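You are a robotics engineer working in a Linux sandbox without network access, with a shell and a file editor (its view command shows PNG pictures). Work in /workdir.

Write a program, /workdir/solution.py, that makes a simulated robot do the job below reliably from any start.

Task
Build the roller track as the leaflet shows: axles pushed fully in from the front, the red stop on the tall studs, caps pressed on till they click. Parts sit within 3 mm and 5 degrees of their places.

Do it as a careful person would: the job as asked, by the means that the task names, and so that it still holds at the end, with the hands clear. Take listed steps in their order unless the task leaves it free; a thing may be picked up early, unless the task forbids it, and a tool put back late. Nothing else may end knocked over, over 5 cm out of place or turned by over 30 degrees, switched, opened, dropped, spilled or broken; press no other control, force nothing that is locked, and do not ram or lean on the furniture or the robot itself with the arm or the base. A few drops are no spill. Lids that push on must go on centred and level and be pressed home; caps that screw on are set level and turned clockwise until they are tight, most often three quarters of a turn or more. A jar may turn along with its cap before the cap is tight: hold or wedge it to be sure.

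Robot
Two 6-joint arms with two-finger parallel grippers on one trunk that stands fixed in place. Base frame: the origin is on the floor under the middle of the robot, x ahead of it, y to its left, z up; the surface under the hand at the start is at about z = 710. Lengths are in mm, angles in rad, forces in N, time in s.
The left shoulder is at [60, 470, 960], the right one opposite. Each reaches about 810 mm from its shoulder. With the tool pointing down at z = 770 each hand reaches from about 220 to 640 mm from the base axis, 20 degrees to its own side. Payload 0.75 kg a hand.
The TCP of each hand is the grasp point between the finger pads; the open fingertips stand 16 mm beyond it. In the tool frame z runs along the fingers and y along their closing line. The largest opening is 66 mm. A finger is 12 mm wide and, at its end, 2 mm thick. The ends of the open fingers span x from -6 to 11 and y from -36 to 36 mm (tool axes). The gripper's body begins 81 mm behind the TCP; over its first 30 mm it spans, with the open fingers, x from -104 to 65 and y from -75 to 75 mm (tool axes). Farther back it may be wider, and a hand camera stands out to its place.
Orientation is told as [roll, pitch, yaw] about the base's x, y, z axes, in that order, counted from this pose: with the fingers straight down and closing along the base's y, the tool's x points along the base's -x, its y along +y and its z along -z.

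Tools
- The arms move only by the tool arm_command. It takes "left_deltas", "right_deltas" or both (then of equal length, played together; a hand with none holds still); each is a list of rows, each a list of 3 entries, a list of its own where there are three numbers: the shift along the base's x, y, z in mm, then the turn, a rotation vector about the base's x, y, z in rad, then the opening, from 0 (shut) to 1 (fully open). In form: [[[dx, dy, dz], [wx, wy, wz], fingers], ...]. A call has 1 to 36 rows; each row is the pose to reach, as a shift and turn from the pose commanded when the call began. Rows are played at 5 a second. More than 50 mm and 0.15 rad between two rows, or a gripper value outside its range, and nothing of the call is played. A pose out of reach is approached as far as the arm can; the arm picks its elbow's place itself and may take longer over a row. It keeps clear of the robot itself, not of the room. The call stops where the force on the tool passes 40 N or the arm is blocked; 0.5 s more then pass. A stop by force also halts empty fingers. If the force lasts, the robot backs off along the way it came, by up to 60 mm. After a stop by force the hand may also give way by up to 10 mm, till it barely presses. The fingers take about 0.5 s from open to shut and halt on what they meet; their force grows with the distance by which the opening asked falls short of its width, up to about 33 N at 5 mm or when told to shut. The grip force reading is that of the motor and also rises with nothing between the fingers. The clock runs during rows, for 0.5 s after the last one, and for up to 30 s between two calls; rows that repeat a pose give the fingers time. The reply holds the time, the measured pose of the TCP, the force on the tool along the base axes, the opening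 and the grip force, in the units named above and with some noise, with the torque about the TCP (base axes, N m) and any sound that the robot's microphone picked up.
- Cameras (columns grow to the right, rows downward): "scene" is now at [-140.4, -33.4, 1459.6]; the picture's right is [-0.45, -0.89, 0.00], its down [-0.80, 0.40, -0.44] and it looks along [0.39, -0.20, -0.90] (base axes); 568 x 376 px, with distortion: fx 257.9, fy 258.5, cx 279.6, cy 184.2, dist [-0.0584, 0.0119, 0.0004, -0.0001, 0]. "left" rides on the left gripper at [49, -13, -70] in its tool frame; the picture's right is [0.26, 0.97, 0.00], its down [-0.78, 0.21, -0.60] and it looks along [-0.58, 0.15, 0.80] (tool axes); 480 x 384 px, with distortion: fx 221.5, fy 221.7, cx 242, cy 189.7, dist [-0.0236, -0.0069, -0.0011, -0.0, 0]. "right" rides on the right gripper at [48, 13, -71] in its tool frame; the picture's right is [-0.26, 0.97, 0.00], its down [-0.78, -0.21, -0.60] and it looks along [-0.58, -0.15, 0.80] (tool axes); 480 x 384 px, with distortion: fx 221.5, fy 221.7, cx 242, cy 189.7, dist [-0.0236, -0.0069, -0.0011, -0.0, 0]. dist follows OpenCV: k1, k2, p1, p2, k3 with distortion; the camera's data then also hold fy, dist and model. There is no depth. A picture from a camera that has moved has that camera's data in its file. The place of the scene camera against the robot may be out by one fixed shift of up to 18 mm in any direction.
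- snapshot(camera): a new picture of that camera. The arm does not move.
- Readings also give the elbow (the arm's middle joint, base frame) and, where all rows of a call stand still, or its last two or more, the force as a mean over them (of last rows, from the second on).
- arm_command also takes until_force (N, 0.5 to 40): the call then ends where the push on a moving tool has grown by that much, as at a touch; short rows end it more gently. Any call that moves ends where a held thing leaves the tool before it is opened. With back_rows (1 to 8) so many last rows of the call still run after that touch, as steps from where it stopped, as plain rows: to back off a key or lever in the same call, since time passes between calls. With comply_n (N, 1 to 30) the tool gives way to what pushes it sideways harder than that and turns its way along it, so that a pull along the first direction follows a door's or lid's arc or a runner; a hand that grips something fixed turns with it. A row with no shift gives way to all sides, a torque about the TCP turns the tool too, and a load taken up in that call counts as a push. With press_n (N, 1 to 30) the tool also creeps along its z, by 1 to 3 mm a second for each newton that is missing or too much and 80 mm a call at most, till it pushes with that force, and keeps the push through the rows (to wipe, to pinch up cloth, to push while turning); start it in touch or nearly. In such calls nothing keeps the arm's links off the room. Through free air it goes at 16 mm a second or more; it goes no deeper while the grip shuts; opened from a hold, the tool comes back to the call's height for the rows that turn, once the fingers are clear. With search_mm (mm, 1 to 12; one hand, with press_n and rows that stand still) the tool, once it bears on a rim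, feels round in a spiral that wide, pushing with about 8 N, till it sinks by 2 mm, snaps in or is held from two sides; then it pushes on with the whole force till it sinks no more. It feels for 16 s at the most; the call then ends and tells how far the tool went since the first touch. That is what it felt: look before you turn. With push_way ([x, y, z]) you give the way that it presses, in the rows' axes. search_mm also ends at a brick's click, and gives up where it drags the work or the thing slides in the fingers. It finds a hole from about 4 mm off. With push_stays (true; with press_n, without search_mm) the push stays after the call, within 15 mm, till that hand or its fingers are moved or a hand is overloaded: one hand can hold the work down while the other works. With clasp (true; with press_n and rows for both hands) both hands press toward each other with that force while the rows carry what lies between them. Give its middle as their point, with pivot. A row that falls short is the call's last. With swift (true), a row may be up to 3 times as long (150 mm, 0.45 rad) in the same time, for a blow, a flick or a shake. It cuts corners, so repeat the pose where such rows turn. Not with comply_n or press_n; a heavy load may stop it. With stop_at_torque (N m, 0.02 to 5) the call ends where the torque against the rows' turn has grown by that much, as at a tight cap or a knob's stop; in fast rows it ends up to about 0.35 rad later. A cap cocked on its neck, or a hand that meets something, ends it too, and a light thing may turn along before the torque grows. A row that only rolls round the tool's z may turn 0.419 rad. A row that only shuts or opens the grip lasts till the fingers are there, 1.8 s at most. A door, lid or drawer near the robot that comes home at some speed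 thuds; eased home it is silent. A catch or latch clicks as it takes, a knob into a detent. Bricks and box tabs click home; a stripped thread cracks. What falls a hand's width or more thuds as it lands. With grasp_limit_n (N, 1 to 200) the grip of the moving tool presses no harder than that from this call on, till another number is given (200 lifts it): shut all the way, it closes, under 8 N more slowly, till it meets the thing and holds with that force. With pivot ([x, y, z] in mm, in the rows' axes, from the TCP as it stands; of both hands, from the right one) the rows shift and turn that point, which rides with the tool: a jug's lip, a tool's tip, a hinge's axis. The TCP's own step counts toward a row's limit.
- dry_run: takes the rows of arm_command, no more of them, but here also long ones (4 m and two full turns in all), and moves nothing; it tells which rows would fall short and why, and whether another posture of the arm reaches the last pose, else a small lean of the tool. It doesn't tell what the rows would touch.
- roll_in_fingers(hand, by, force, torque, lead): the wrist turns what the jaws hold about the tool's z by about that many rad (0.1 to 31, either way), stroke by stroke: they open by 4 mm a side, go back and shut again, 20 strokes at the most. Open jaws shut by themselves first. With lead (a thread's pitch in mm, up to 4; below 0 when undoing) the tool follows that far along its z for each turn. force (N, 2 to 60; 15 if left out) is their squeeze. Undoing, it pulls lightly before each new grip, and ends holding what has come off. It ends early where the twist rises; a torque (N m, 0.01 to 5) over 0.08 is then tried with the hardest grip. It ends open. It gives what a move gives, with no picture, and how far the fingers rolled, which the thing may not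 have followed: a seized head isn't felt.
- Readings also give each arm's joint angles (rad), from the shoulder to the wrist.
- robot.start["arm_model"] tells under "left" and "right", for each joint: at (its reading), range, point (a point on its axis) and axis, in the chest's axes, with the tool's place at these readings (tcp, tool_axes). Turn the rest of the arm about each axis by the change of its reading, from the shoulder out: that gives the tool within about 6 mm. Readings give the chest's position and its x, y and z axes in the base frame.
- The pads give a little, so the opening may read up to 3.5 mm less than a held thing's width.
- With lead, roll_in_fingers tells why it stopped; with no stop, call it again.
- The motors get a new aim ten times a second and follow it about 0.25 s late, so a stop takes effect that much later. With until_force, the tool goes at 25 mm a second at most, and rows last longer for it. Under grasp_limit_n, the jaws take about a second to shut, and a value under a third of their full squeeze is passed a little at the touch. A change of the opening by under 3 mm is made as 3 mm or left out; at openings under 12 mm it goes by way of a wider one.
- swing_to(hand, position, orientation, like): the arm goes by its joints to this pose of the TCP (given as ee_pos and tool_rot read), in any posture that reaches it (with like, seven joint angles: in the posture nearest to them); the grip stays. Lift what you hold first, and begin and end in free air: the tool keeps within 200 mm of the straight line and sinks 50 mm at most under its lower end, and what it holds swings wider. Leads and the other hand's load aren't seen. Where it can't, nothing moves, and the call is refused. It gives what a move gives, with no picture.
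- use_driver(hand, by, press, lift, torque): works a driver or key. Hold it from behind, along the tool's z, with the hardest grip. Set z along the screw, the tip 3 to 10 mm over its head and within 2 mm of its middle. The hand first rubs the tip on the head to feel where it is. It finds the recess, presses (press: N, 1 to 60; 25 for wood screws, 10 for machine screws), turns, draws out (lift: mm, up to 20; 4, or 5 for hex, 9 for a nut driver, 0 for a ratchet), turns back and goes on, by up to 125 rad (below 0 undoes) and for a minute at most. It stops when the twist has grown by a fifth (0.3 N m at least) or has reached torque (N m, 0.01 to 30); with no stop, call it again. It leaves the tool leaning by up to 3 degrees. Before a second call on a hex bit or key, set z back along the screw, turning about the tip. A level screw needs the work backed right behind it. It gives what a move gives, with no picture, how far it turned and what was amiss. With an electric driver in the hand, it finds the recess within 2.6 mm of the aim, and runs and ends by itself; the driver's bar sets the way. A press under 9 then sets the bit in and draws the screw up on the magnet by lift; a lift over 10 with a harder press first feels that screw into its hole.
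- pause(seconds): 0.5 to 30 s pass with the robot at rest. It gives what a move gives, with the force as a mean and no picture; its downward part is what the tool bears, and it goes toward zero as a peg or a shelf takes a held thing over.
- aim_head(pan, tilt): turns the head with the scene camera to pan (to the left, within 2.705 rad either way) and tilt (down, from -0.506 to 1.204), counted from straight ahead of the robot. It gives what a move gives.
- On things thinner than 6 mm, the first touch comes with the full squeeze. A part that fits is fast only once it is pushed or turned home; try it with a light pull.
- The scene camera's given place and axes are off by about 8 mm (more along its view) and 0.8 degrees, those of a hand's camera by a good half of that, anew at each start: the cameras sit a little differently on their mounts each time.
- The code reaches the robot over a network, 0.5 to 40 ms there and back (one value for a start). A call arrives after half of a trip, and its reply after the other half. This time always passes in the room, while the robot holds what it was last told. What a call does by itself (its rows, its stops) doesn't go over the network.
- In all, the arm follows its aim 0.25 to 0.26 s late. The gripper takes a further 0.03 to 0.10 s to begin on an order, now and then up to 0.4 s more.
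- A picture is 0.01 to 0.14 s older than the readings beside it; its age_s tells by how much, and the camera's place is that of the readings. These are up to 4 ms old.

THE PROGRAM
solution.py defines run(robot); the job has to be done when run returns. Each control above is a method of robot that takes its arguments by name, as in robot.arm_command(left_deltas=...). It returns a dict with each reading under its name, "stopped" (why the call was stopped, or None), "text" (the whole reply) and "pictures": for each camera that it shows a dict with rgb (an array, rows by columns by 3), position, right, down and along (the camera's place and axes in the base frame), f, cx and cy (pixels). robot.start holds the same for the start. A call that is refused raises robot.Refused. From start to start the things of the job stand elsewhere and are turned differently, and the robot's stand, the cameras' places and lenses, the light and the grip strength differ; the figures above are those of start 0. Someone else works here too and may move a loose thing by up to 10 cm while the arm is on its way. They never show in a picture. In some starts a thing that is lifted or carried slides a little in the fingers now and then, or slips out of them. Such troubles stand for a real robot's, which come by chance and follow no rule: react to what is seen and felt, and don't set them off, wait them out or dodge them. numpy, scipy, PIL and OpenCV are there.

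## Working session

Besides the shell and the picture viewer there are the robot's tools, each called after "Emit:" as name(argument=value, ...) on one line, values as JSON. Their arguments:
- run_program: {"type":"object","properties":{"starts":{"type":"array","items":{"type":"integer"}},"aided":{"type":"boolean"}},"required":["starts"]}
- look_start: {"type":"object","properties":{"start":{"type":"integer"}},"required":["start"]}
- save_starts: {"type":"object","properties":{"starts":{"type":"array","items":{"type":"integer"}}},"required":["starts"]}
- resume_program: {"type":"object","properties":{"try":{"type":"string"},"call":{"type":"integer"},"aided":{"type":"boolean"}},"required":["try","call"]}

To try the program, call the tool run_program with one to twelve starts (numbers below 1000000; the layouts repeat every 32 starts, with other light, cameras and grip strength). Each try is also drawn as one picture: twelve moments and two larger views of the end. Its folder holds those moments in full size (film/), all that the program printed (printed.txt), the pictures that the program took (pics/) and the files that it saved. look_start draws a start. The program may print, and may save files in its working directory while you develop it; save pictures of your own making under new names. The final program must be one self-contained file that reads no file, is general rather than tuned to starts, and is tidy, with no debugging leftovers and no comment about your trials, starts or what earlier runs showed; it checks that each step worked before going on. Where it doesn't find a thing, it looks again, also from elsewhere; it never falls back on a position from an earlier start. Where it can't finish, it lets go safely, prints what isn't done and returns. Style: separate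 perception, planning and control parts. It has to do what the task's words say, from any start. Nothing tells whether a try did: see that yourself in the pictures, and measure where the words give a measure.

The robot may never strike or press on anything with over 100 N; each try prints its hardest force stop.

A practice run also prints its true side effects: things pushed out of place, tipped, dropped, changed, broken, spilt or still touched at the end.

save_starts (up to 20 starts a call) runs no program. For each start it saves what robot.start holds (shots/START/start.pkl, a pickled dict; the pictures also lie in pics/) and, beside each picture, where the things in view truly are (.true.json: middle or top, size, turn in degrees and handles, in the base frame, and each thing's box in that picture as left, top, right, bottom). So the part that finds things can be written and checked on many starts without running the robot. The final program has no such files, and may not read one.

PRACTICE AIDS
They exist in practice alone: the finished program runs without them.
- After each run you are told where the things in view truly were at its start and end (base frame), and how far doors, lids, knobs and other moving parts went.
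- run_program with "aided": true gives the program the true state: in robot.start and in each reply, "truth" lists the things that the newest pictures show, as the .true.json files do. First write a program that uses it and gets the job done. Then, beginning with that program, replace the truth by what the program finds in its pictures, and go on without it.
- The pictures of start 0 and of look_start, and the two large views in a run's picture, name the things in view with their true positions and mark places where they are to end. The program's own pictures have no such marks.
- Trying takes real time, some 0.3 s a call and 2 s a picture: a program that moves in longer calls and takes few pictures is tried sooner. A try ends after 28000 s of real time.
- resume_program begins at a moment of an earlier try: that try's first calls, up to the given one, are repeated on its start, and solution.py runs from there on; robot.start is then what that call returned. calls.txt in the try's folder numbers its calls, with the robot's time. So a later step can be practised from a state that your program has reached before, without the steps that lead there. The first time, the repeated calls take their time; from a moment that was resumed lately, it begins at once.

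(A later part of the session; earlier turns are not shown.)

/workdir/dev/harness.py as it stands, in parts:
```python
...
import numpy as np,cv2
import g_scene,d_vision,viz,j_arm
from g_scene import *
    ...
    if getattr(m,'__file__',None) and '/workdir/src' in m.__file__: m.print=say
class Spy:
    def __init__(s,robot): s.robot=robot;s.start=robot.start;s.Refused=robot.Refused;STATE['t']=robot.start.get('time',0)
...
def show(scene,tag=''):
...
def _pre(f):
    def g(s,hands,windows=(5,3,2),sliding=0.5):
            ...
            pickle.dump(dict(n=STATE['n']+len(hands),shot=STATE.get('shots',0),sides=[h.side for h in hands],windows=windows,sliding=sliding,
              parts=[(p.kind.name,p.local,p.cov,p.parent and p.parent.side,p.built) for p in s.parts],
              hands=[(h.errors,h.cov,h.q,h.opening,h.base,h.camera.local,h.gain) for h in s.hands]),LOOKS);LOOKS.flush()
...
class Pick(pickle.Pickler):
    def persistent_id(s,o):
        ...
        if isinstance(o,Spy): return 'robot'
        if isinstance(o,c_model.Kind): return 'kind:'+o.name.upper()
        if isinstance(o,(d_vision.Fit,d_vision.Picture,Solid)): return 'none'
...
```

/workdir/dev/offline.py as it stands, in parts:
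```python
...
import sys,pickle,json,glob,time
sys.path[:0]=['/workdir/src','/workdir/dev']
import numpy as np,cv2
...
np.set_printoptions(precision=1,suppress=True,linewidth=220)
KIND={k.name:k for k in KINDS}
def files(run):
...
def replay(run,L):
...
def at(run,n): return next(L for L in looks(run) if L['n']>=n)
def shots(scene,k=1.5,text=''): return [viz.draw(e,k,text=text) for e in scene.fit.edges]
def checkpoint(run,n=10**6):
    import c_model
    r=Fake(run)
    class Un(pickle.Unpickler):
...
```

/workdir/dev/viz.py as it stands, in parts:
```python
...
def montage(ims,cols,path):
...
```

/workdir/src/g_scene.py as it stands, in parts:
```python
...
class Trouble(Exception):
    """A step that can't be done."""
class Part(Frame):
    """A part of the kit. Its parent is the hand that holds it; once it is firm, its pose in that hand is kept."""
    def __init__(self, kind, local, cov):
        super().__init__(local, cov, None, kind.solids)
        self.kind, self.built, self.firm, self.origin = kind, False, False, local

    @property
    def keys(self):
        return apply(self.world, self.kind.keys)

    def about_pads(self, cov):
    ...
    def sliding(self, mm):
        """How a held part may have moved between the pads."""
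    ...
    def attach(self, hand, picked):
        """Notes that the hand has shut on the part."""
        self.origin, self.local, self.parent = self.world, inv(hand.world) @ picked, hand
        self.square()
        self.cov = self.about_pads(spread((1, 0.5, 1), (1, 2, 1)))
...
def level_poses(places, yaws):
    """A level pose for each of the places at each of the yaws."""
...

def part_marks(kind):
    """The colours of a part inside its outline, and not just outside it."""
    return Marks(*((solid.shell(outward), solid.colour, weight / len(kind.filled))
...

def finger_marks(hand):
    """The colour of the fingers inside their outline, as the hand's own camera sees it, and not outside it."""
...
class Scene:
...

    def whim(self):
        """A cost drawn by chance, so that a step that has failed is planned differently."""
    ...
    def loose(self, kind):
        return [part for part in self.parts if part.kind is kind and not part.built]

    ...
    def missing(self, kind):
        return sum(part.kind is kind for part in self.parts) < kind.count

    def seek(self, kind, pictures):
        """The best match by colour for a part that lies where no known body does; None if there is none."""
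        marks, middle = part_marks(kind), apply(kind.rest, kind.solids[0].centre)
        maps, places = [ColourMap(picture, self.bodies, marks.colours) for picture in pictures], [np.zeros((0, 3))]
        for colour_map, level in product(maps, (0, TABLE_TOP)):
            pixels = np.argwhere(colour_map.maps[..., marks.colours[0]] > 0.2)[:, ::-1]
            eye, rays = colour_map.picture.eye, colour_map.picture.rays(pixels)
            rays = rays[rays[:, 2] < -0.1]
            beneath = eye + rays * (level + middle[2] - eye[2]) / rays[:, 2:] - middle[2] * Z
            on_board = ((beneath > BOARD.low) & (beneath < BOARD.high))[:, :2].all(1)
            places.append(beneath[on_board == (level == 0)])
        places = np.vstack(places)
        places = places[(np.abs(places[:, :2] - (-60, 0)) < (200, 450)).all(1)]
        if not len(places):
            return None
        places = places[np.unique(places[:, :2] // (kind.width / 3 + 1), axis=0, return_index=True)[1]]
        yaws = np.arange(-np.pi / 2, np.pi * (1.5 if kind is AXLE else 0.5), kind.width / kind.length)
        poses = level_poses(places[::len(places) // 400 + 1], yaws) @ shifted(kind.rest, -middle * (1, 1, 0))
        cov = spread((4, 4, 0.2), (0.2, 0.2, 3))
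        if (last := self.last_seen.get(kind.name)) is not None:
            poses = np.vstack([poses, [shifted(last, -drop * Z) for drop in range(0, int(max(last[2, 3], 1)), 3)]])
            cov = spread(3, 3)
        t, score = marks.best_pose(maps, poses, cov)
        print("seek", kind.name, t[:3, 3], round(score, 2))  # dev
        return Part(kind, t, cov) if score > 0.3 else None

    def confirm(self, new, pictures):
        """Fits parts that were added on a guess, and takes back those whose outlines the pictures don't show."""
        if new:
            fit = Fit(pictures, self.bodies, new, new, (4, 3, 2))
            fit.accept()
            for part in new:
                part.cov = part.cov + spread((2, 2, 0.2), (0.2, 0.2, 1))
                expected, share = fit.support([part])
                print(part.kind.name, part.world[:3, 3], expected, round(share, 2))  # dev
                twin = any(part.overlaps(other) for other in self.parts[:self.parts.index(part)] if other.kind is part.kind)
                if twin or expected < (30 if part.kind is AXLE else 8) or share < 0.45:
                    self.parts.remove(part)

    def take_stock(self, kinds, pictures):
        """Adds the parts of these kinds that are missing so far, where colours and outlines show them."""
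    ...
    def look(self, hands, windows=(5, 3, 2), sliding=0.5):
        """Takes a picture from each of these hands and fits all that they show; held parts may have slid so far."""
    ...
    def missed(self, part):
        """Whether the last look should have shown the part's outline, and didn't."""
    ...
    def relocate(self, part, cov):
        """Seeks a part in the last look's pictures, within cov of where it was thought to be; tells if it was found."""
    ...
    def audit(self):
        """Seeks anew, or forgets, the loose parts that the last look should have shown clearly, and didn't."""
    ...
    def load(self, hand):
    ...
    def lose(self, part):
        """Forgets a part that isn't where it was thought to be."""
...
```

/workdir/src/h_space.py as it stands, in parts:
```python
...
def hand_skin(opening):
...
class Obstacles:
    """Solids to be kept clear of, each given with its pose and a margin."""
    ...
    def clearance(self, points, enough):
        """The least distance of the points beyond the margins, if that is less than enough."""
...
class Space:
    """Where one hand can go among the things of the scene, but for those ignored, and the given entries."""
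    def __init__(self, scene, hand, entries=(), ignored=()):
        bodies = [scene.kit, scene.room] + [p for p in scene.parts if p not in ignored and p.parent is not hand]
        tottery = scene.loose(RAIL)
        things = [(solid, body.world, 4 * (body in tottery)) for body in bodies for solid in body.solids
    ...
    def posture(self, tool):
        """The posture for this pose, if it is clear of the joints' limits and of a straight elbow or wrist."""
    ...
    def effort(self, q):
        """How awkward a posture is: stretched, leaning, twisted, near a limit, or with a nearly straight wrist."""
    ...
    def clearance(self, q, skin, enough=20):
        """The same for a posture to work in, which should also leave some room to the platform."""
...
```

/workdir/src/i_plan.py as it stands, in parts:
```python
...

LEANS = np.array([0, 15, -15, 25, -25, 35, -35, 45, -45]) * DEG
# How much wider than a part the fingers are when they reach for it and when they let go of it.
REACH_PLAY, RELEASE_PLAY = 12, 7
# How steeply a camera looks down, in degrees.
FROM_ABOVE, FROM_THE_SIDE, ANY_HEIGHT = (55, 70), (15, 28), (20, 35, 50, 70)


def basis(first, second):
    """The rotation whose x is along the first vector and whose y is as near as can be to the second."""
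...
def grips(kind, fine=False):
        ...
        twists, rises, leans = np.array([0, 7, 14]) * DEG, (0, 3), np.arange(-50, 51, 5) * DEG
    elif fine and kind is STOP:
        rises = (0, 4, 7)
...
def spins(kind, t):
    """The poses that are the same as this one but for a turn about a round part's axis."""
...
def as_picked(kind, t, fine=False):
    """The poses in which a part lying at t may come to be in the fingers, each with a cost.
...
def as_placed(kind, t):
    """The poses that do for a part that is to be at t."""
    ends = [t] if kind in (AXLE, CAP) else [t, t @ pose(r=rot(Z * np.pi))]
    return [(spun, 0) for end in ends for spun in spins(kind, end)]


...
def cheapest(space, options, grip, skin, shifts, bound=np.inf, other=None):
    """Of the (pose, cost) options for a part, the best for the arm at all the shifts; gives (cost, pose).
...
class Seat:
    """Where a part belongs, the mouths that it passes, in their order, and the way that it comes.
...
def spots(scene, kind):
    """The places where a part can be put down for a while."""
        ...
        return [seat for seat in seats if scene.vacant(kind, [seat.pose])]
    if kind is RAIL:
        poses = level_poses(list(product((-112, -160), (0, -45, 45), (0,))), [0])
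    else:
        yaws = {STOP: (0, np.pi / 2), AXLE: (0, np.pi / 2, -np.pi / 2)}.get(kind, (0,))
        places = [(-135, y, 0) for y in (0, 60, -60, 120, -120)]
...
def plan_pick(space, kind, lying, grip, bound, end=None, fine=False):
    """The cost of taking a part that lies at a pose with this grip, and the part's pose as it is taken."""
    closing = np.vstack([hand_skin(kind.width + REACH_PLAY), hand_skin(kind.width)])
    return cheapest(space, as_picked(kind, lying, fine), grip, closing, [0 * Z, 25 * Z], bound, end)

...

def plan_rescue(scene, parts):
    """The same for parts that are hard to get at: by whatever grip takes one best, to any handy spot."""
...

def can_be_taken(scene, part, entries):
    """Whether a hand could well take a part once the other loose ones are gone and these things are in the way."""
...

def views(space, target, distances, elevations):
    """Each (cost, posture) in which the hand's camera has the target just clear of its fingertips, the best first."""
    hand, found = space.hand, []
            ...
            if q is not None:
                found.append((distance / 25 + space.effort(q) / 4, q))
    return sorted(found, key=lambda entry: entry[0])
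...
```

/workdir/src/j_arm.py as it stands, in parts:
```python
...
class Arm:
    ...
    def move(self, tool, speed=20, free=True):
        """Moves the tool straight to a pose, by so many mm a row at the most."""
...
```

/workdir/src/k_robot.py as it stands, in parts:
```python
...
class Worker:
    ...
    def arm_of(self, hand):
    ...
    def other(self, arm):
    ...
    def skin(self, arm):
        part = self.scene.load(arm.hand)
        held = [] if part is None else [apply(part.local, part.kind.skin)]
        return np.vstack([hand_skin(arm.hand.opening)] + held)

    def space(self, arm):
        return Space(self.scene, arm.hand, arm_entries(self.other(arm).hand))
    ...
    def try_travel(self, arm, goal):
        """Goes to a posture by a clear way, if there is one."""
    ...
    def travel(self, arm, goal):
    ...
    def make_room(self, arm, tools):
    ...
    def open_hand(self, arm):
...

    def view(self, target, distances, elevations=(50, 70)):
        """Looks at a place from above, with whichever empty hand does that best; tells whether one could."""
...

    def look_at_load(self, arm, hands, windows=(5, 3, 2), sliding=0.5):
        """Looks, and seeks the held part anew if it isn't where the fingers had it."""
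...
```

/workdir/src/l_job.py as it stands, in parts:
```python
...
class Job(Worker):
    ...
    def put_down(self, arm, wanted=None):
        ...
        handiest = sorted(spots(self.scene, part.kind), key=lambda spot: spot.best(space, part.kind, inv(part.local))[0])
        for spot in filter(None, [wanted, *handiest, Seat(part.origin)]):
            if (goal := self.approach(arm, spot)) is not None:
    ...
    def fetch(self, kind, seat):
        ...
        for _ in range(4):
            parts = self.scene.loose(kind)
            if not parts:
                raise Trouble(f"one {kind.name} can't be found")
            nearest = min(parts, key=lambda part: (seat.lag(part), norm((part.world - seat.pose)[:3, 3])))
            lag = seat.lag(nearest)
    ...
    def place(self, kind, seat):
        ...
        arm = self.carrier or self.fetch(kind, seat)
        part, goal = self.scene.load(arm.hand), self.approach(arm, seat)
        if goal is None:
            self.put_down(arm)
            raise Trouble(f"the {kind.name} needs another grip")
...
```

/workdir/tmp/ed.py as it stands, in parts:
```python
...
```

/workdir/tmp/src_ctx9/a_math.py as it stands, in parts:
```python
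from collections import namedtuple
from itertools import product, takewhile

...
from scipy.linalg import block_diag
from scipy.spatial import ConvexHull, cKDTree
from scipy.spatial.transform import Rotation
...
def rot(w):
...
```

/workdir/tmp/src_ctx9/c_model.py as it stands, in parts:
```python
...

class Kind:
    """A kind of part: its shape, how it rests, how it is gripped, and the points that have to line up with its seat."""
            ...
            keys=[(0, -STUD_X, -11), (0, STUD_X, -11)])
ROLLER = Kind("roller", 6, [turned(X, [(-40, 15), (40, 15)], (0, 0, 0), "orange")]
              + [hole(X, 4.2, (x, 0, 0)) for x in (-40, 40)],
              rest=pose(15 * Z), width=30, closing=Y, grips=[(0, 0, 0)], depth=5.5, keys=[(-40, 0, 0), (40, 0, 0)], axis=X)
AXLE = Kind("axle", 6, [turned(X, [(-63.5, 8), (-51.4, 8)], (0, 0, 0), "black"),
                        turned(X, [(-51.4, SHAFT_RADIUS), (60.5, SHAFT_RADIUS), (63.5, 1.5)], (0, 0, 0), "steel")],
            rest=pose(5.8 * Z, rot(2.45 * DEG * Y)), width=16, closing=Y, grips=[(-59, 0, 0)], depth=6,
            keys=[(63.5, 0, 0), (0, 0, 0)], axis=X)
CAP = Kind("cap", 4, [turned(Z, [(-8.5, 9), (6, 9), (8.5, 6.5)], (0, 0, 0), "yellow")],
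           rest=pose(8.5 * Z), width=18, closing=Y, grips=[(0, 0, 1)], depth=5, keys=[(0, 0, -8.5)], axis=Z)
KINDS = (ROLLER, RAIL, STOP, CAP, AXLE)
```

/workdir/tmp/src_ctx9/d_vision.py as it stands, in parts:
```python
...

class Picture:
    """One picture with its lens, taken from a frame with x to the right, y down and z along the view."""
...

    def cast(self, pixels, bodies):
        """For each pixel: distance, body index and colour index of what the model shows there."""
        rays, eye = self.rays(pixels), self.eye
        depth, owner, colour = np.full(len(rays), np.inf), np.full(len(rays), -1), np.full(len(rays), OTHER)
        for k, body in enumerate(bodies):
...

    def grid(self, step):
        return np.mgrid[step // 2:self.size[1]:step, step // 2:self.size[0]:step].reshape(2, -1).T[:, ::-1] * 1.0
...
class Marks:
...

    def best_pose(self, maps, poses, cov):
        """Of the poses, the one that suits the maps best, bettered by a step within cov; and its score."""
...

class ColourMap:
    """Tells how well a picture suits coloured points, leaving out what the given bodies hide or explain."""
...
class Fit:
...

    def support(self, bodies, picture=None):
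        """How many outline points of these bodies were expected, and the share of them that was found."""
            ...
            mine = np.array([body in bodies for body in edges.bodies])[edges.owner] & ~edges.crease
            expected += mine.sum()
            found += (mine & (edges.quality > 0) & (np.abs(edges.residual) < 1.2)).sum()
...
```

View /workdir/tmp/m.png

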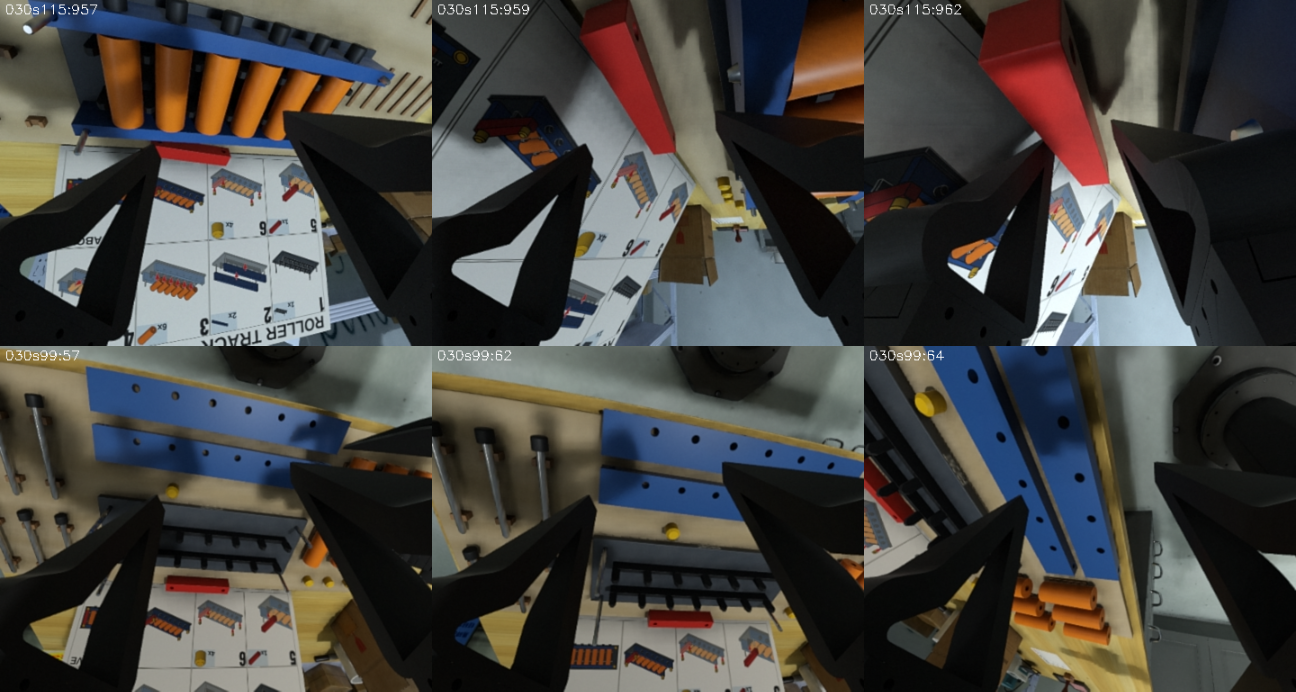

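```bash
cd /workdir && cat > tmp/e3.py <<'E'
from ed import *
# ---- model
between('c_model','class Kind:','ROLLER = Kind(','''QUARTER_ROLL, HALF_TURN = pose(r=rot(Y * np.pi / 2)), pose(r=rot(Z * np.pi))


class Kind:
    """A kind of part: its shape, how it rests, how it is gripped, and the points that have to line up with its seat.

    A bar that has toppled over counts as another kind. Its twin is the kind whose outline can't be told from its own.
    """

    def __init__(self, name, count, solids, rest, width, closing, grips, depth, keys, axis=None, reversible=True):
        self.name, self.count, self.solids, self.axis = name, count, solids, axis
        self.rest, self.width, self.length = rest, width, max((s.high - s.low).max() for s in solids)
        self.closing, self.grips, self.depth = closing, np.array(grips, float), depth
        self.keys, self.ends = np.array(keys, float), [np.eye(4), HALF_TURN][:1 + reversible]
        self.filled = [solid for solid in solids if solid.colour != "hole"]
        self.skin = np.vstack([solid.skin(8) for solid in self.filled])
        self.proper, self.righted, self.twin = self, None, None

    def toppled(self, offsets, height, depth, reversible=True):
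        """The kind that this bar becomes as it rolls over by a quarter turn; it is gripped so far along and up it."""
        solids = [Solid(apply(QUARTER_ROLL, solid.corners), solid.colour) for solid in self.solids]
        half, grips = solids[0].high, [(0, y, height) for y in either_way(*offsets)]
        kind = Kind(self.name, self.count, solids, pose(half * Z), 2 * half[0], X, grips, depth, self.keys, None,
                    reversible)
        kind.proper, kind.righted = self.proper, self
        return kind


RAIL = Kind("rail", 2, [box((-7, 7), (-155, 155), (-21, 21), "blue", True)]
            + [hole(Z, 3.5, (0, y, z)) for y in (-STUD_Y, STUD_Y) for z in (-21, 21)]
            + [hole(X, 4, (x, y, AXLE_HEIGHT - PLATE_TOP - 21)) for x in (-7, 7) for y in SLOTS],
            rest=pose(21 * Z), width=14, closing=X, grips=[(0, y, 10) for y in either_way(15, 30)], depth=12,
            keys=[(0, -STUD_Y, -21), (0, STUD_Y, -21)])
STOP = Kind("stop", 1, [box((-10, 10), (-59, 59), (-11, 11), "red", True)]
            + [hole(Z, 3.5, (0, y, z)) for y in (-STUD_X, STUD_X) for z in (-11, 11)],
            rest=pose(11 * Z), width=20, closing=X, grips=[(0, y, 3) for y in either_way(20, 35, 48)], depth=8,
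            keys=[(0, -STUD_X, -11), (0, STUD_X, -11)])
''')
sub('c_model','''              rest=pose(15 * Z), width=30, closing=Y, grips=[(0, 0, 0)], depth=5.5, keys=[(-40, 0, 0), (40, 0, 0)], axis=X)''',
'''              rest=pose(15 * Z), width=30, closing=Y, grips=[(0, 0, 0)], depth=5.5,
              keys=[(-40, 0, 0), (40, 0, 0)], axis=X)''')
sub('c_model','keys=[(63.5, 0, 0), (0, 0, 0)], axis=X)','keys=[(63.5, 0, 0), (0, 0, 0)], axis=X, reversible=False)')
sub('c_model','''grips=[(0, 0, 1)], depth=5, keys=[(0, 0, -8.5)], axis=Z)
KINDS = (ROLLER, RAIL, STOP, CAP, AXLE)''','''grips=[(0, 0, 1)], depth=5,
           keys=[(0, 0, -8.5)], axis=Z, reversible=False)
KINDS = (ROLLER, RAIL, STOP, CAP, AXLE)
FLAT_RAIL, TIPPED_STOP = RAIL.toppled((15, 30, 50), 0, 4.5, False), STOP.toppled((20, 35, 48), 3, 8)
UPTURNED_RAIL = FLAT_RAIL.toppled((15, 30), 10, 12)
RAIL.twin, UPTURNED_RAIL.twin, FLAT_RAIL.twin = UPTURNED_RAIL, RAIL, FLAT_RAIL
STOP.twin, TIPPED_STOP.twin = TIPPED_STOP, STOP''')
open('/workdir/src/a_math.py','a').write('''

def either_way(*values):
    """Zero, and each of the values with both signs."""
    return np.array([0] + [sign * value for value in values for sign in (1, -1)])
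''')
sub('i_plan','LEANS = np.array([0, 15, -15, 25, -25, 35, -35, 45, -45]) * DEG','LEANS = either_way(15, 25, 35, 45) * DEG')
sub('i_plan','    elif fine and kind is STOP:','    elif fine and kind.proper is STOP:')
sub('i_plan','''    ends = [t] if kind in (AXLE, CAP) else [t, t @ pose(r=rot(Z * np.pi))]
    return [(spun, 0) for end in ends for spun in spins(kind, end)]
''','''    return [(spun, 0) for end in kind.ends for spun in spins(kind, t @ end)]


def strain(kind, grip):
    """The cost of holding a bar off its middle."""
    return (apply(grip, (FINGER_X, 0, 8))[1] * (kind.solids[0].high - kind.solids[0].low).prod() / 2e6) ** 2
''')
sub('i_plan','''    return cheapest(space, as_picked(kind, lying, fine), grip, closing, [0 * Z, 25 * Z], bound, end)''',
'''    options = [(t, cost + strain(kind, grip)) for t, cost in as_picked(kind, lying, fine)]
    return cheapest(space, [option for option in options if option[1] < bound], grip, closing, [0 * Z, 25 * Z], bound, end)''')
sub('i_plan','''    if kind is RAIL:
        poses''','''    if kind.proper is RAIL:
        poses''')
sub('i_plan','.get(kind, (0,))','.get(kind.proper, (0,))')
between('i_plan','def plan_rescue(scene, parts):','def can_be_taken(','''def best_picks(scene, parts, margin):
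    """Each (part, space, transfer) that takes one of the parts, by any grip, within a margin of the best one."""
    picks, bound = [], 130
    for part, hand in product(parts, scene.hands):
        space = Space(scene, hand, (), [part])
        for grip in grips(part.kind, True):
            cost, picked = plan_pick(space, part.kind, part.world, grip, bound, fine=True)
            if picked is not None:
                picks.append((part, space, Transfer(cost, hand, picked, grip)))
                bound = min(bound, cost + margin)
    return sorted(picks, key=lambda pick: pick[2].cost)


def plan_rescue(scene, parts):
    """As plan_fetch, for parts that are hard to get at: by whatever grip takes one best, to any handy spot."""
    for part, space, transfer in best_picks(scene, parts, 15):
        start = transfer.hand.posture(transfer.picked @ transfer.grip)
        costs = [(spot.best(space, part.kind, transfer.grip, 45, start)[0], spot) for spot in spots(scene, part.kind)]
        cost, spot = min(costs, key=lambda entry: entry[0], default=(45, None))
        if cost < 45:
            return part, transfer, spot
    return None


# A bar is held out at the air pose, and taken with a grip in the frame that the turn gives it.
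HandOver = namedtuple("HandOver", "cost air turn grip")


def takings(scene, part, hand, seat):
    """The grips in which a hand may take over a toppled bar, with the cost of going on to the seat or to a spot."""
    kind, space, options = part.kind.righted, Space(scene, hand, (), [part]), []
    goals = [(seat, 0)] + [(spot, 12) for spot in spots(scene, kind)[:3]]
    for grip in grips(kind):
        cost = 0 if kind.righted else min(goal.best(space, kind, grip, 45)[0] + extra for goal, extra in goals)
        if cost < 45:
            options += [HandOver(cost + strain(kind, grip), None, end @ QUARTER_ROLL, grip) for end in part.kind.ends]
    return sorted(options, key=lambda option: option.cost)


def meetings(stand, left, right):
    """Poses before the robot for a bar that both tools hold, at these poses in its frame, each from its own side."""
    turn = basis(Y, -Z) @ basis(right[:3, 2] - left[:3, 2], right[:3, 2] + left[:3, 2]).T
    return [stand @ pose((x, 0, z), rot(Z * yaw * DEG) @ rot(-Y * pitch * DEG) @ turn)
            for x, z, pitch, yaw in product((370, 440), (900, 950), (0, 25, 50), (0, 25, -25))]


def plan_hand_over(scene, part, giver, grip, options, bound=90):
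    """The best of the options for the other hand to take a toppled bar out of this grip; None if none will do."""
    kind, taker, best = part.kind, scene.partner(giver), None
    fingers = [(solid, grip @ pose(side * (kind.width + RELEASE_PLAY) / 2 * Y), 0)
               for side in (-1, 1) for solid in finger_solids(side)]
    holding = Obstacles(fingers + [(solid, grip, 10) for solid in giver.solids])
    skins = np.vstack([hand_skin(kind.width), apply(inv(grip), kind.skin)]), hand_skin(WIDEST)
    reaching = np.vstack([hand_skin(kind.righted.width + REACH_PLAY), hand_skin(WIDEST) - 28 * Z])
    spaces, tried = [Space(scene, hand, (), [part]) for hand in (giver, taker)], 0
    for option in takewhile(lambda option: option.cost < bound and tried < 6, options):
        tool = option.turn @ option.grip
        if (room := holding.clearance(apply(tool, reaching), 10)) < 5:
            continue
        tried += 1
        for air in meetings(giver.stand, *((grip, tool) if giver.side == "left" else (tool, grip))):
            uses = [(space, space.posture(air @ t @ pose(-back * Z)), skin)
                    for space, t, skin in zip(spaces, (grip, tool), skins) for back in (0, STAND_OFF)]
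            if all(q is not None for _, q, _ in uses):
                cost = option.cost + (10 - room) + sum(space.effort(q) for space, q, _ in uses) / 4 + scene.whim()
                if cost < bound and all(space.clearance(q, skin, 25) >= 25 for space, q, skin in uses):
                    best, bound = option._replace(cost=cost, air=air), cost
    return best


def plan_righting(scene, parts, seat):
    """The best way to pick up one of these toppled bars for a hand-over, as (part, transfer); None if there is none."""
    best, bound, options = None, 200, {}
    for part, _, transfer in best_picks(scene, parts, 20)[:40]:
        if transfer.cost + 5 < bound:
            if (key := (part, transfer.hand)) not in options:
                options[key] = takings(scene, part, scene.partner(transfer.hand), seat)
            if plan := plan_hand_over(scene, part, transfer.hand, transfer.grip, options[key], bound - transfer.cost):
                best, bound = (part, transfer), transfer.cost + plan.cost
    return best


''')
sub('i_plan','''REACH_PLAY, RELEASE_PLAY = 12, 7
''','''REACH_PLAY, RELEASE_PLAY = 12, 7
# How far back a hand stands before it takes a part from the other one, and after it has given one.
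STAND_OFF = 90
''')
sub('i_plan','''def views(space, target, distances, elevations):
    """Each (cost, posture) in which the hand's camera has the target just clear of its fingertips, the best first."""''',
'''def views(space, target, distances, elevations, across=0 * X):
    """Each (cost, posture) in which the hand's camera has the target just clear of its fingertips, the best first.

    It is to look across the given direction rather than along it.
    """''')
sub('i_plan','found.append((distance / 25 + space.effort(q) / 4, q))','found.append((distance / 25 + space.effort(q) / 4 + 20 * (way @ across) ** 2, q))')
sub('h_space','tottery = scene.loose(RAIL)','tottery = [part for part in scene.loose(RAIL) if part.kind is not FLAT_RAIL]')
# ---- perception
sub('d_vision','''    def support(self, bodies, picture=None):''','''    def support(self, bodies, picture=None, colour=None):''')
sub('d_vision','''            expected += mine.sum()''','''            mine &= colour is None or edges.inner == NAMES.index(colour)
            expected += mine.sum()''')
sub('g_scene','''        super().__init__(local, cov, None, kind.solids)
        self.kind, self.built, self.firm, self.origin = kind, False, False, local
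''','''        super().__init__(local, cov, None, kind.solids)
        self.kind, self.built, self.firm, self.origin = kind, False, False, local

    def become(self, kind, turn):
        """Takes a bar to be of another of its kinds, whose frame is so turned."""
        self.kind, self.solids, self.local = kind, kind.solids, self.local @ turn
''')
sub('g_scene','''        self.origin, self.local, self.parent = self.world, inv(hand.world) @ picked, hand
''','''        self.origin = self.world if self.parent is None else None
        self.local, self.parent = inv(hand.world) @ picked, hand
''')
sub('l_job','for spot in filter(None, [wanted, *handiest, Seat(part.origin)]):','for spot in filter(None, [wanted, *handiest, part.origin is not None and Seat(part.origin)]):')
sub('g_scene','if part.kind is kind and not part.built]','if part.kind.proper is kind and not part.built]')
sub('g_scene','return sum(part.kind is kind for part in self.parts) < kind.count','return sum(part.kind.proper is kind for part in self.parts) < kind.count')
sub('g_scene','''    def whim(self):''','''    def partner(self, hand):
        return self.hands[1 - self.hands.index(hand)]

    def whim(self):''')
sub('g_scene','''def finger_marks(hand):''','''def lying_poses(kind, maps, level):
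    """Poses in which a part would lie at this level under the patches of its colour that the maps show."""
    middle, colour, places = apply(kind.rest, kind.solids[0].centre), NAMES.index(kind.solids[0].colour), []
    for colour_map in maps:
        pixels = np.argwhere(colour_map.maps[..., colour] > 0.2)[:, ::-1]
        eye, rays = colour_map.picture.eye, colour_map.picture.rays(pixels)
        rays = rays[rays[:, 2] < -0.1]
        places.append(eye + rays * (level + middle[2] - eye[2]) / rays[:, 2:] - middle[2] * Z)
    places = np.vstack(places)
    on_board = ((places > BOARD.low) & (places < BOARD.high))[:, :2].all(1)
    places = places[(on_board == (level >= 0)) & (np.abs(places[:, :2] - (-60, 0)) < (200, 450)).all(1)]
    places = places[np.unique(places[:, :2] // min(kind.width / 3 + 1, 11), axis=0, return_index=True)[1]]
    yaws = np.arange(-np.pi / 2, np.pi * (1.5 if kind is AXLE else 0.5), min(kind.width, 30) / kind.length)
    return level_poses(places[::len(places) // 400 + 1], yaws) @ shifted(kind.rest, -middle * (1, 1, 0))


def finger_marks(hand):''')
between('g_scene','    def seek(self, kind, pictures):','    def take_stock(','''    def seek(self, kind, pictures):
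        """The best match by colour for a part that lies where no known body does; None if there is none.

        One that has been lost may have dropped straight down, have toppled over, or lie aslant on something.
        """
        maps = [ColourMap(picture, self.bodies, part_marks(kind).colours) for picture in pictures]
        level = spread((4, 4, 0.2), (0.2, 0.2, 3))
        guesses = [(kind, np.vstack([lying_poses(kind, maps, z) for z in (0, TABLE_TOP)]), level, 0)]
        if (last := self.last_seen.get(kind.name)) is not None:
            drops = np.array([shifted(last, -drop * Z) for drop in range(0, int(max(last[2, 3], 1)), 3)])
            guesses.append((kind, drops, spread(3, 3), 0.02))
            if kind is RAIL:
                guesses.append((FLAT_RAIL, lying_poses(FLAT_RAIL, maps, 0), level, 0))
            for form, z in product([kind, FLAT_RAIL][:1 + (kind is RAIL)], (-4, 6, 20, 36, 54)):
                guesses.append((form, lying_poses(form, maps, z), spread(5, 7), 0.06 + z / 1000))
        best, bound = None, 0.3
        for form, poses, cov, unlikely in guesses:
            if len(poses):
                t, score = part_marks(form).best_pose(maps, poses, cov)
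                print("seek", form.name, form.width, t[:3, 3], round(score, 2), round(unlikely, 2))  # dev
                if score - unlikely > bound:
                    best, bound = Part(form, t, cov), score - unlikely
        return best

    def confirm(self, new, pictures):
        """Fits parts that were added on a guess, and takes back those whose outlines the pictures don't show."""
        if new:
            fit = Fit(pictures, self.bodies, new, new, (4, 3, 2))
            fit.accept()
            for part in new:
                part.cov = part.cov + spread((2, 2, 0.2), (0.2, 0.2, 1))
                expected, share = fit.support([part])
                print(part.kind.name, part.world[:3, 3], expected, round(share, 2))  # dev
                earlier = [other for other in self.parts[:self.parts.index(part)] if other.kind.name == part.kind.name]
                if any(map(part.overlaps, earlier)) or expected < (30 if part.kind is AXLE else 8) or share < 0.45:
                    self.parts.remove(part)

    def reconsider(self, part):
        """Tells a bar from its twin by the holes that the last look shows."""
        fits = []
        for kind in (part.kind.twin, part.kind):
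            part.become(kind, HALF_TURN)
            known, part.cov = part.cov, part.cov + spread(1, 0.5)
            fits.append(Fit(self.pictures, self.bodies, [part], [part], (3, 2)))
            fits[-1].undo()
            part.cov = known
        twin, own = (np.prod(fit.support([part], colour="hole")) for fit in fits)
        print("reconsider", part.kind.name, part.kind.width, own, twin, [fit.support([part]) for fit in fits])  # dev
        if twin > 1.3 * own + 3:
            part.become(part.kind.twin, HALF_TURN)

''')
# ---- control
between('k_robot','    def view(self, target','    def look_at_load(','''    def view(self, target, distances, across=0 * X):
        """Looks at a place from above, with whichever empty hand does that best; tells whether one could."""
        options = [(cost, arm, q) for arm in self.arms if self.scene.load(arm.hand) is None
                   for cost, q in views(self.space(arm), np.asarray(target, float), distances, (50, 70), across)]
        for _, arm, q in sorted(options, key=lambda option: option[0])[:60]:
            if Space(self.scene, arm.hand).clearance(q, hand_skin(WIDEST), 45) >= 45:
                self.open_hand(arm)
                self.make_room(arm, [arm.hand.place(q)])
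                if self.try_travel(arm, q):
                    self.scene.look([arm.hand], (10, 6, 4, 3, 2))
                    self.scene.audit()
                    return True
        return False

    def search(self, kind):
        """Looks over the board from one place after another, till no part of this kind is missing."""
        scene = self.scene
        last = scene.last_seen.get(kind.name, np.eye(4))[:3, 3] * (1, 1, 0)
        places = sorted(product((-150, 40), (-280, -100, 100, 280), (0,)), key=lambda place: norm(place - last))
        for place, distance in [(last, 290)] + [(place, 240) for place in places]:
            if scene.missing(kind) and self.view(place, (distance, distance + 50, distance + 100)):
                known = list(scene.parts)
                scene.take_stock((kind,), scene.pictures)
                for part in [part for part in scene.parts if part not in known and kind.name in scene.last_seen]:
                    if part in scene.parts and self.verify(part) and kind.twin:
                        scene.reconsider(part)

    def verify(self, part):
        """Takes a close look at a part, and forgets it if it isn't to be found there; tells if it is kept."""
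        part.cov, part.built = part.cov + spread(2, 2), False
        seen = self.view(part.world[:3, 3], (170, 210, 260, 320), part.world[:3, 1] * bool(part.kind.twin))
        if seen and part in self.scene.parts and self.scene.missed(part):
            if not self.scene.relocate(part, spread(6, 8)):
                self.scene.lose(part)
        return part in self.scene.parts

    def follow_up(self, part, planned):
        """Makes sure that a part to be taken is still about where it was when that was planned."""
        print("target", part.kind.name, "%d/%.2f" % self.scene.fit.support([part]), gap(part.world, planned)[:3])  # dev
        doubt = part.sliding(6) if part.parent else spread((8, 8, 1), (1, 1, 8))
        if not self.scene.seen(part) and not self.scene.relocate(part, doubt):
            if part.parent is None:
                self.scene.lose(part)
            raise Trouble(f"the {part.kind.name} is no longer where it was")
        if np.abs(part.keys - apply(planned, part.kind.keys)).max() > (18 if part.parent else 9):
            raise Trouble(f"the {part.kind.name} has moved")

    def close_in(self, arm, part, grip, width):
        """Brings the open hand by sight from before a part to a pose in its frame, and shuts it on this width."""
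        hands, planned = [arm.hand] + [part.parent] * bool(part.parent), part.world
        self.scene.look(hands, (8, 5, 3, 2))
        self.follow_up(part, planned)
        arm.move(part.world @ grip @ pose(-28 * Z))
        self.scene.look(hands)
        self.follow_up(part, planned)
        arm.opening = width + REACH_PLAY
        for back, speed in ((6, 10), (0, 6)):
            arm.move(part.world @ grip @ pose(-back * Z), speed)
            self.scene.look(hands)
            print("close", "%d/%.2f" % self.scene.fit.support([part]), gap(arm.hand.local, part.world @ grip)[:3])  # dev
        arm.grip(0)
        if abs(arm.hand.opening - width + 1) > 4:
            arm.grip(width + REACH_PLAY)
            arm.move(arm.hand.local @ pose(-30 * Z), 10, False)
            if part.parent is None:
                self.scene.lose(part)
            raise Trouble(f"the fingers missed the {part.kind.name}")

    def pick(self, part, transfer, way_out):
        arm, relative = self.arm_of(transfer.hand), inv(part.world) @ transfer.picked
        tool = transfer.picked @ transfer.grip
        self.open_hand(arm)
        self.make_room(arm, [tool, tool @ pose(-30 * Z)])
        self.travel(arm, arm.hand.posture(tool @ pose(-55 * Z)))
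        part.cov = part.cov + spread((1.5, 1.5, 0.2), (0.2, 0.2, 1))
        self.close_in(arm, part, relative @ transfer.grip, part.kind.width)
        part.attach(arm.hand, part.world @ relative)
        lifted = shifted(arm.hand.local, way_out)
        arm.move(lifted, 10, False)
        if (lifted - arm.hand.local)[:3, 3] @ unit(way_out) > 9:
            arm.move(shifted(lifted, -way_out), 10, False)
            self.release(arm)
            raise Trouble(f"the {part.kind.name} is held fast")
        self.look_at_load(arm, [arm.hand], (8, 5, 3, 2), 1.5)
        return arm

    def hand_over(self, giver, seat):
        """Passes a toppled bar to the other hand, which then holds it a quarter turn nearer to upright."""
        part, taker = self.scene.load(giver.hand), self.other(giver)
        kind, grip = part.kind, inv(part.local)
        plan = plan_hand_over(self.scene, part, giver.hand, grip, takings(self.scene, part, taker.hand, seat))
        if plan is None:
            return None
        print("hand over", giver.hand.side, round(plan.cost, 1), plan.air[:3, 3], plan.air[:3, 1] * 100, grip[:3, 3], plan.grip[:3, 3])  # dev
        self.make_room(giver, [plan.air @ grip])
        self.travel(giver, giver.hand.posture(plan.air @ grip))
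        self.look_at_load(giver, [giver.hand], (8, 5, 3, 2), 1.5)
        self.open_hand(taker)
        tool = part.world @ plan.turn @ plan.grip
        if (q := taker.hand.posture(tool @ pose(-STAND_OFF * Z))) is None or not self.try_travel(taker, q):
            raise Trouble(f"no clear way to the {kind.name} was found")
        taker.move(tool @ pose(-55 * Z))
        self.close_in(taker, part, plan.turn @ plan.grip, kind.righted.width)
        part.become(kind.righted, plan.turn)
        part.attach(taker.hand, part.world)
        giver.grip(kind.width + RELEASE_PLAY)
        giver.move(giver.hand.local @ pose(-30 * Z), 10)
        giver.opening = WIDEST
        giver.move(giver.hand.local @ pose((30 - STAND_OFF) * Z))
        self.look_at_load(taker, self.scene.hands, (8, 5, 3, 2), 1.5)
        return taker

''')
sub('l_job','''            parts = self.scene.loose(kind)
            if not parts:
                raise Trouble(f"one {kind.name} can't be found")
''','''            if not self.scene.loose(kind):
                raise Trouble(f"one {kind.name} can't be found")
            if plan := plan_righting(self.scene, [part for part in self.scene.loose(kind) if part.kind.righted], seat):
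                return self.pick(*plan, 25 * Z)
            if not (parts := [part for part in self.scene.loose(kind) if part.kind is kind]):
                break
''')
sub('l_job','''        part, goal = self.scene.load(arm.hand), self.approach(arm, seat)
        if goal is None:
''','''        part = self.scene.load(arm.hand)
        while part.kind is not kind and (taker := self.hand_over(arm, seat)):
            arm = taker
        if part.kind is not kind or (goal := self.approach(arm, seat)) is None:
''')
sub('/workdir/dev/harness.py',"return 'kind:'+o.name.upper()","return 'kind:'+kind_id(o)")
sub('/workdir/dev/harness.py',"parts=[(p.kind.name,p.local","parts=[(kind_id(p.kind).lower(),p.local")
sub('/workdir/dev/harness.py',"class Spy:","def kind_id(k):\n    import c_model\n    return next(n for n,v in vars(c_model).items() if v is k)\nclass Spy:")
sub('/workdir/dev/offline.py',"KIND={k.name:k for k in KINDS}","import c_model\nKIND={n.lower():k for n,k in vars(c_model).items() if isinstance(k,Kind)};NAME={k:n for n,k in KIND.items()}")
E
PYTHONPATH=$PYTHONPATH:tmp python3 tmp/e3.py && cat > tmp/t4.py <<'E'
import sys;sys.path[:0]=['/workdir/dev']
from bench import *
import g_scene
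ims=[]
for a in sys.argv[1:]:
    run,n,kn=a.split(':');run=run.replace('s','_start');kind=KIND[kn];L=at(run,int(n));s=replay(run,L)
    old=[p for p in s.parts if p.kind is kind and not p.built and not p.parent]
    s.last_seen[kind.name]=pose((0,0,100))
    for p in old: s.lose(p)
    print('==',a);t0=time.process_time();known=list(s.parts)
    g_scene.print=lambda *a:a[0]!='seek' and print(*a) or '-v' in os.environ.get('V','') and a[0]=='seek' and print(*a)
    s.take_stock((kind,),s.pictures)
    for p in s.parts:
        if p not in known:
            s.reconsider(p);print('  ->',NAME[p.kind],p.world[:3,3],rotvec(p.world[:3,:3])/DEG,np.sqrt(np.diag(p.cov))[:3])
    print('%.1fs'%(time.process_time()-t0))
    s.fit=Fit(s.pictures,s.bodies,[p for p in s.parts if p not in known] or s.traced,s.hands,(2,));ims+=shots(s,0.9,a)[:1]
viz.montage(ims,3,'/workdir/tmp/m.png')
E
python3 tmp/t4.py 030s115:957:stop 030s115:959:stop 030s115:962:stop 030s99:57:rail 030s99:62:rail 030s99:64:rail 2>&1 | cut -c1-170
```

```text
== 030s115:957:stop
stop [100.  -28.   22.8] 43 0.79
reconsider stop 20 0.0 6.0 [(54, np.float64(0.8148148148148148)), (43, np.float64(0.813953488372093))]
  -> tipped_stop [100.  -28.   22.8] [ 34.3  10.1 155.3] [3.6 2.1 2.9]
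0.5s
== 030s115:959:stop
stop [108.5 -34.9  20.9] 157 0.54
reconsider stop 20 0.0 0.0 [(139, np.float64(0.7338129496402878)), (158, np.float64(0.5443037974683544))]
  -> stop [108.5 -34.9  20.9] [ -8.3 -22.3  -9.4] [2.  2.  0.3]
0.5s
  register 0.01 231/0.45 [-0.2 -0.2  1.9 -0.  -0.  -0. ]
  register 1 225/0.48 [-0.1  0.2  1.5 -0.  -0.   0. ]
  register 0.003 233/0.47 [-0.2 -0.2  1.9 -0.  -0.  -0. ]
  register 0.03 226/0.46 [-0.2 -0.2  1.8 -0.  -0.  -0. ]
  register 0 234/0.47 [-0.2 -0.3  1.9 -0.  -0.  -0. ]
== 030s115:962:stop
stop [110.3 -33.4  14.3] 154 0.43
0.5s
== 030s99:57:rail
rail [-190.9   -0.3    7.1] 277 0.86
rail [-131.6   16.7    2.5] 211 0.77
reconsider rail 42.0 0.0 34.0 [(276, np.float64(0.9963768115942029)), (273, np.float64(0.8681318681318682))]
  -> flat_rail [-190.9   -0.3    7.1] [   1.     0.  -179.9] [2.  2.1 0.4]
reconsider rail 42.0 0.0 2.0 [(127, np.float64(0.6771653543307087)), (130, np.float64(0.6538461538461539))]
  -> flat_rail [-131.6   16.7    2.5] [  0.5 -20.2  -0.2] [2.  5.4 2.5]
5.9s
== 030s99:62:rail
rail [-190.6   -0.2    6.2] 107 0.89
rail [-133.1   -1.3    3.2] 83 0.82
reconsider rail 42.0 0.0 35.0 [(120, np.float64(0.9833333333333333)), (102, np.float64(0.8725490196078431))]
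  -> flat_rail [-190.6   -0.2    6.2] [  0.1  -0.1 179.9] [2.  2.  0.3]
reconsider rail 42.0 0.0 19.0 [(92, np.float64(0.9782608695652174)), (86, np.float64(0.8023255813953488))]
  -> flat_rail [-133.1   -1.3    3.2] [  16.5    4.4 -178.1] [3.1 2.4 4.4]
5.1s
== 030s99:64:rail
rail [-191.5   -3.2    7.5] 232 0.83
rail [-134.5    1.3    6.4] 155 0.83
reconsider rail 42.0 0.0 33.0 [(230, np.float64(0.9956521739130435)), (228, np.float64(0.8464912280701754))]
  -> flat_rail [-191.5   -3.2    7.5] [   0.     0.6 -179.7] [2.  2.4 0.5]
reconsider rail 42.0 2.0 41.0 [(151, np.float64(0.9867549668874173)), (123, np.float64(0.7886178861788617))]
  -> flat_rail [-134.5    1.3    6.4] [  0.2   0.6 179.5] [2.  2.2 0.3]
5.2s
```

```bash
cd /workdir && sed -n 1,14p src/a_math.py && cat > tmp/e4.py <<'E'
from ed import *
between('d_vision','    def cast(self, pixels, bodies):','    def grid(','''    def cast(self, pixels, bodies):
        return cast(self.eye, self.rays(pixels), bodies)

''')
sub('d_vision','''class Picture:''','''def cast(eye, rays, bodies):
    """For each unit ray: distance, body index and colour index of what it meets in the model."""
    depth, owner, colour = np.full(len(rays), np.inf), np.full(len(rays), -1), np.full(len(rays), OTHER)
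    for k, body in enumerate(bodies):
        to_body = inv(body.world)
        local_eye, local_rays = apply(to_body, eye), rays @ to_body[:3, :3].T
        for solid in body.solids:
            at, distance = solid.hit(local_eye, local_rays)
            if len(at):
                at, distance = at[distance < depth[at]], distance[distance < depth[at]]
                depth[at], owner[at], colour[at] = distance, k, NAMES.index(solid.colour)
    return depth, owner, colour


class Picture:''')
sub('a_math','from scipy.spatial import','from scipy.optimize import linprog\nfrom scipy.spatial import')
between('g_scene','    def seek(self, kind, pictures):','    def confirm(','''    def settled(self, kind, lying):
        """The pose in which a part would rest on what is there, if it were let down where it lies level."""
        foot = lying @ inv(kind.rest)
        points = apply(lying, np.vstack([solid.shell(-3, 5) for solid in kind.filled])) - foot[:3, 3]
        rays = points * (1, 1, 0) / 1e5 - Z
        heights = 1e5 - cast(foot[:3, 3] + 1e5 * Z, rays, self.standing + [self.room])[0]
        plane = linprog(Z, -np.c_[points[:, :2], np.ones(len(points))], -np.maximum(heights, -99),
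                        bounds=[(-0.7, 0.7), (-0.7, 0.7), (None, None)]).x
        return nudged(foot, np.r_[plane * Z, np.arctan(plane[1]), -np.arctan(plane[0]), 0]) @ kind.rest

    def seek(self, kind, pictures):
        """The best match by colour for a part that lies where no known body does; None if there is none.

        One that has been lost may have dropped straight down, have toppled over, or lie aslant on something.
        """
        maps = [ColourMap(picture, self.bodies, part_marks(kind).colours) for picture in pictures]
        last, guesses = self.last_seen.get(kind.name), []
        for form in [kind, FLAT_RAIL] if kind is RAIL and last is not None else [kind]:
            poses = np.vstack([lying_poses(form, maps, level) for level in (0, TABLE_TOP)])
            guesses.append((form, poses, spread((4, 4, 0.2), (0.2, 0.2, 3)), 0))
            for level in (-4, 6, 20, 36, 54) if last is not None else ():
                poses = part_marks(form).ranked(maps, lying_poses(form, maps, level))[:24:4]
                poses = np.array([self.settled(form, t) for t in poses])
                guesses.append((form, poses, spread((4, 4, 1), (1.5, 1.5, 3)), 0.1))
        if last is not None:
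            drops = np.array([shifted(last, -drop * Z) for drop in range(0, int(max(last[2, 3], 1)), 3)])
            guesses.append((kind, drops, spread(3, 3), 0.1))
        best, bound = None, 0.3
        for form, poses, cov, unlikely in guesses:
            if len(poses):
                t, score = part_marks(form).best_pose(maps, poses, cov)
                print("seek", form.name, form.width, t[:3, 3], round(score, 2), round(unlikely, 2))  # dev
                if score - unlikely > bound:
                    best, bound = Part(form, t, cov), score - unlikely
        return best

''')
between('d_vision','    def best_pose(self, maps, poses, cov):','class ColourMap:','''    def ranked(self, maps, poses):
        """The poses, in the order in which they suit the maps."""
        scores = [self.score(maps, self.points @ t[:, :3, :3].transpose(0, 2, 1) + t[:, None, :3, 3])
                  for t in np.array_split(poses, len(poses) * len(self.points) // 200000 + 1) if len(t)]
        return poses[np.argsort(-np.concatenate(scores + [[]]), kind="stable")]

    def best_pose(self, maps, poses, cov):
        """Of the poses, the one that suits the maps best, bettered by a step within cov; and its score."""
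        t = self.ranked(maps, poses)[0]
        step, best = best_step(lambda steps: self.score(maps, moved(apply(t, self.points), steps, t[:3, 3])), cov)
        return nudged(t, step), best


''')
sub('g_scene','def part_marks(kind):','@cache\ndef part_marks(kind):')
sub('a_math','from itertools import','from functools import cache\nfrom itertools import')
E
PYTHONPATH=$PYTHONPATH:tmp python3 tmp/e4.py && python3 --version && python3 tmp/t4.py 030s115:957:stop 030s115:959:stop 030s115:962:stop 030s99:57:rail 030s99:62:rail 030s99:64:rail 2>&1 | grep -v "register\|^stop\|^rail" | sed 's/np.float64//g' | cut -c1-170; V=-v python3 tmp/t4.py 030s115:957:stop | grep seek
```

```text
from collections import namedtuple
from itertools import product, takewhile

import cv2
import numpy as np
from scipy.linalg import block_diag
from scipy.spatial import ConvexHull, cKDTree
from scipy.spatial.transform import Rotation

cv2.setNumThreads(1)
X, Y, Z = np.eye(3)
DEG = np.pi / 180


Python 3.13.15
== 030s115:957:stop
reconsider stop 20 0.0 0.0 [(59, (0.559322033898305)), (71, (0.4507042253521127))]
  -> stop [115.  -28.4  12.7] [ -7.8 -42.5  -9.2] [2.2 2.1 0.9]
1.1s
== 030s115:959:stop
reconsider stop 20 0.0 0.0 [(137, (0.7737226277372263)), (160, (0.65))]
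  -> stop [112.4 -29.9  13.5] [ -4.8 -40.   -7.4] [2.  2.  0.5]
1.1s
== 030s115:962:stop
reconsider stop 20 0.0 9.0 [(155, (0.7290322580645161)), (161, (0.5838509316770186))]
  -> tipped_stop [111.8 -28.5  10.7] [ -0.4   0.2 172.8] [2.  2.  0.2]
1.1s
== 030s99:57:rail
reconsider rail 42.0 0.0 24.0 [(176, (0.7215909090909091)), (179, (0.5865921787709497))]
  -> flat_rail [-134.6   -0.2    7.2] [ -1.    0.1 179.7] [2.  2.  0.3]
reconsider rail 42.0 0.0 36.0 [(275, (0.9963636363636363)), (272, (0.8566176470588235))]
  -> flat_rail [-191.1    1.5    7.8] [  -0.6   -2.1 -180. ] [2.  2.  0.3]
22.6s
== 030s99:62:rail
reconsider rail 42.0 0.0 35.0 [(120, (0.9833333333333333)), (102, (0.8725490196078431))]
  -> flat_rail [-190.6   -0.2    6.2] [  0.1  -0.1 179.9] [2.  2.  0.3]
reconsider rail 42.0 0.0 22.0 [(140, (0.9785714285714285)), (126, (0.8333333333333334))]
  -> flat_rail [-134.7   -0.1    7. ] [ -0.9  -0.2 179.7] [2.  2.  0.3]
21.5s
== 030s99:64:rail
reconsider rail 42.0 0.0 32.0 [(232, (0.9827586206896551)), (233, (0.8283261802575107))]
  -> flat_rail [-191.     0.6    6.5] [ -0.3   0.5 179.9] [2.  2.2 0.3]
reconsider rail 42.0 0.0 39.0 [(149, (0.9865771812080537)), (153, (0.803921568627451))]
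  -> flat_rail [-134.6    0.4    6.6] [  0.4   0.3 179.6] [2.  2.2 0.3]
21.9s
seek stop 20 [111.8 -32.   10.8] 0.7 0
seek stop 20 [113.5 -31.   12.7] 0.96 0.1
seek stop 20 [114.2 -31.5   9.3] 0.7 0.1
seek stop 20 [ 90.8 -49.9  35. ] 0.7 0.1
seek stop 20 [ 82.1 -37.1  41.1] 0.48 0.1
seek stop 20 [ 87.1 -36.4  41.6] 0.71 0.1
seek stop 20 [-12.2  -2.9   3. ] 0.04 0.1
```

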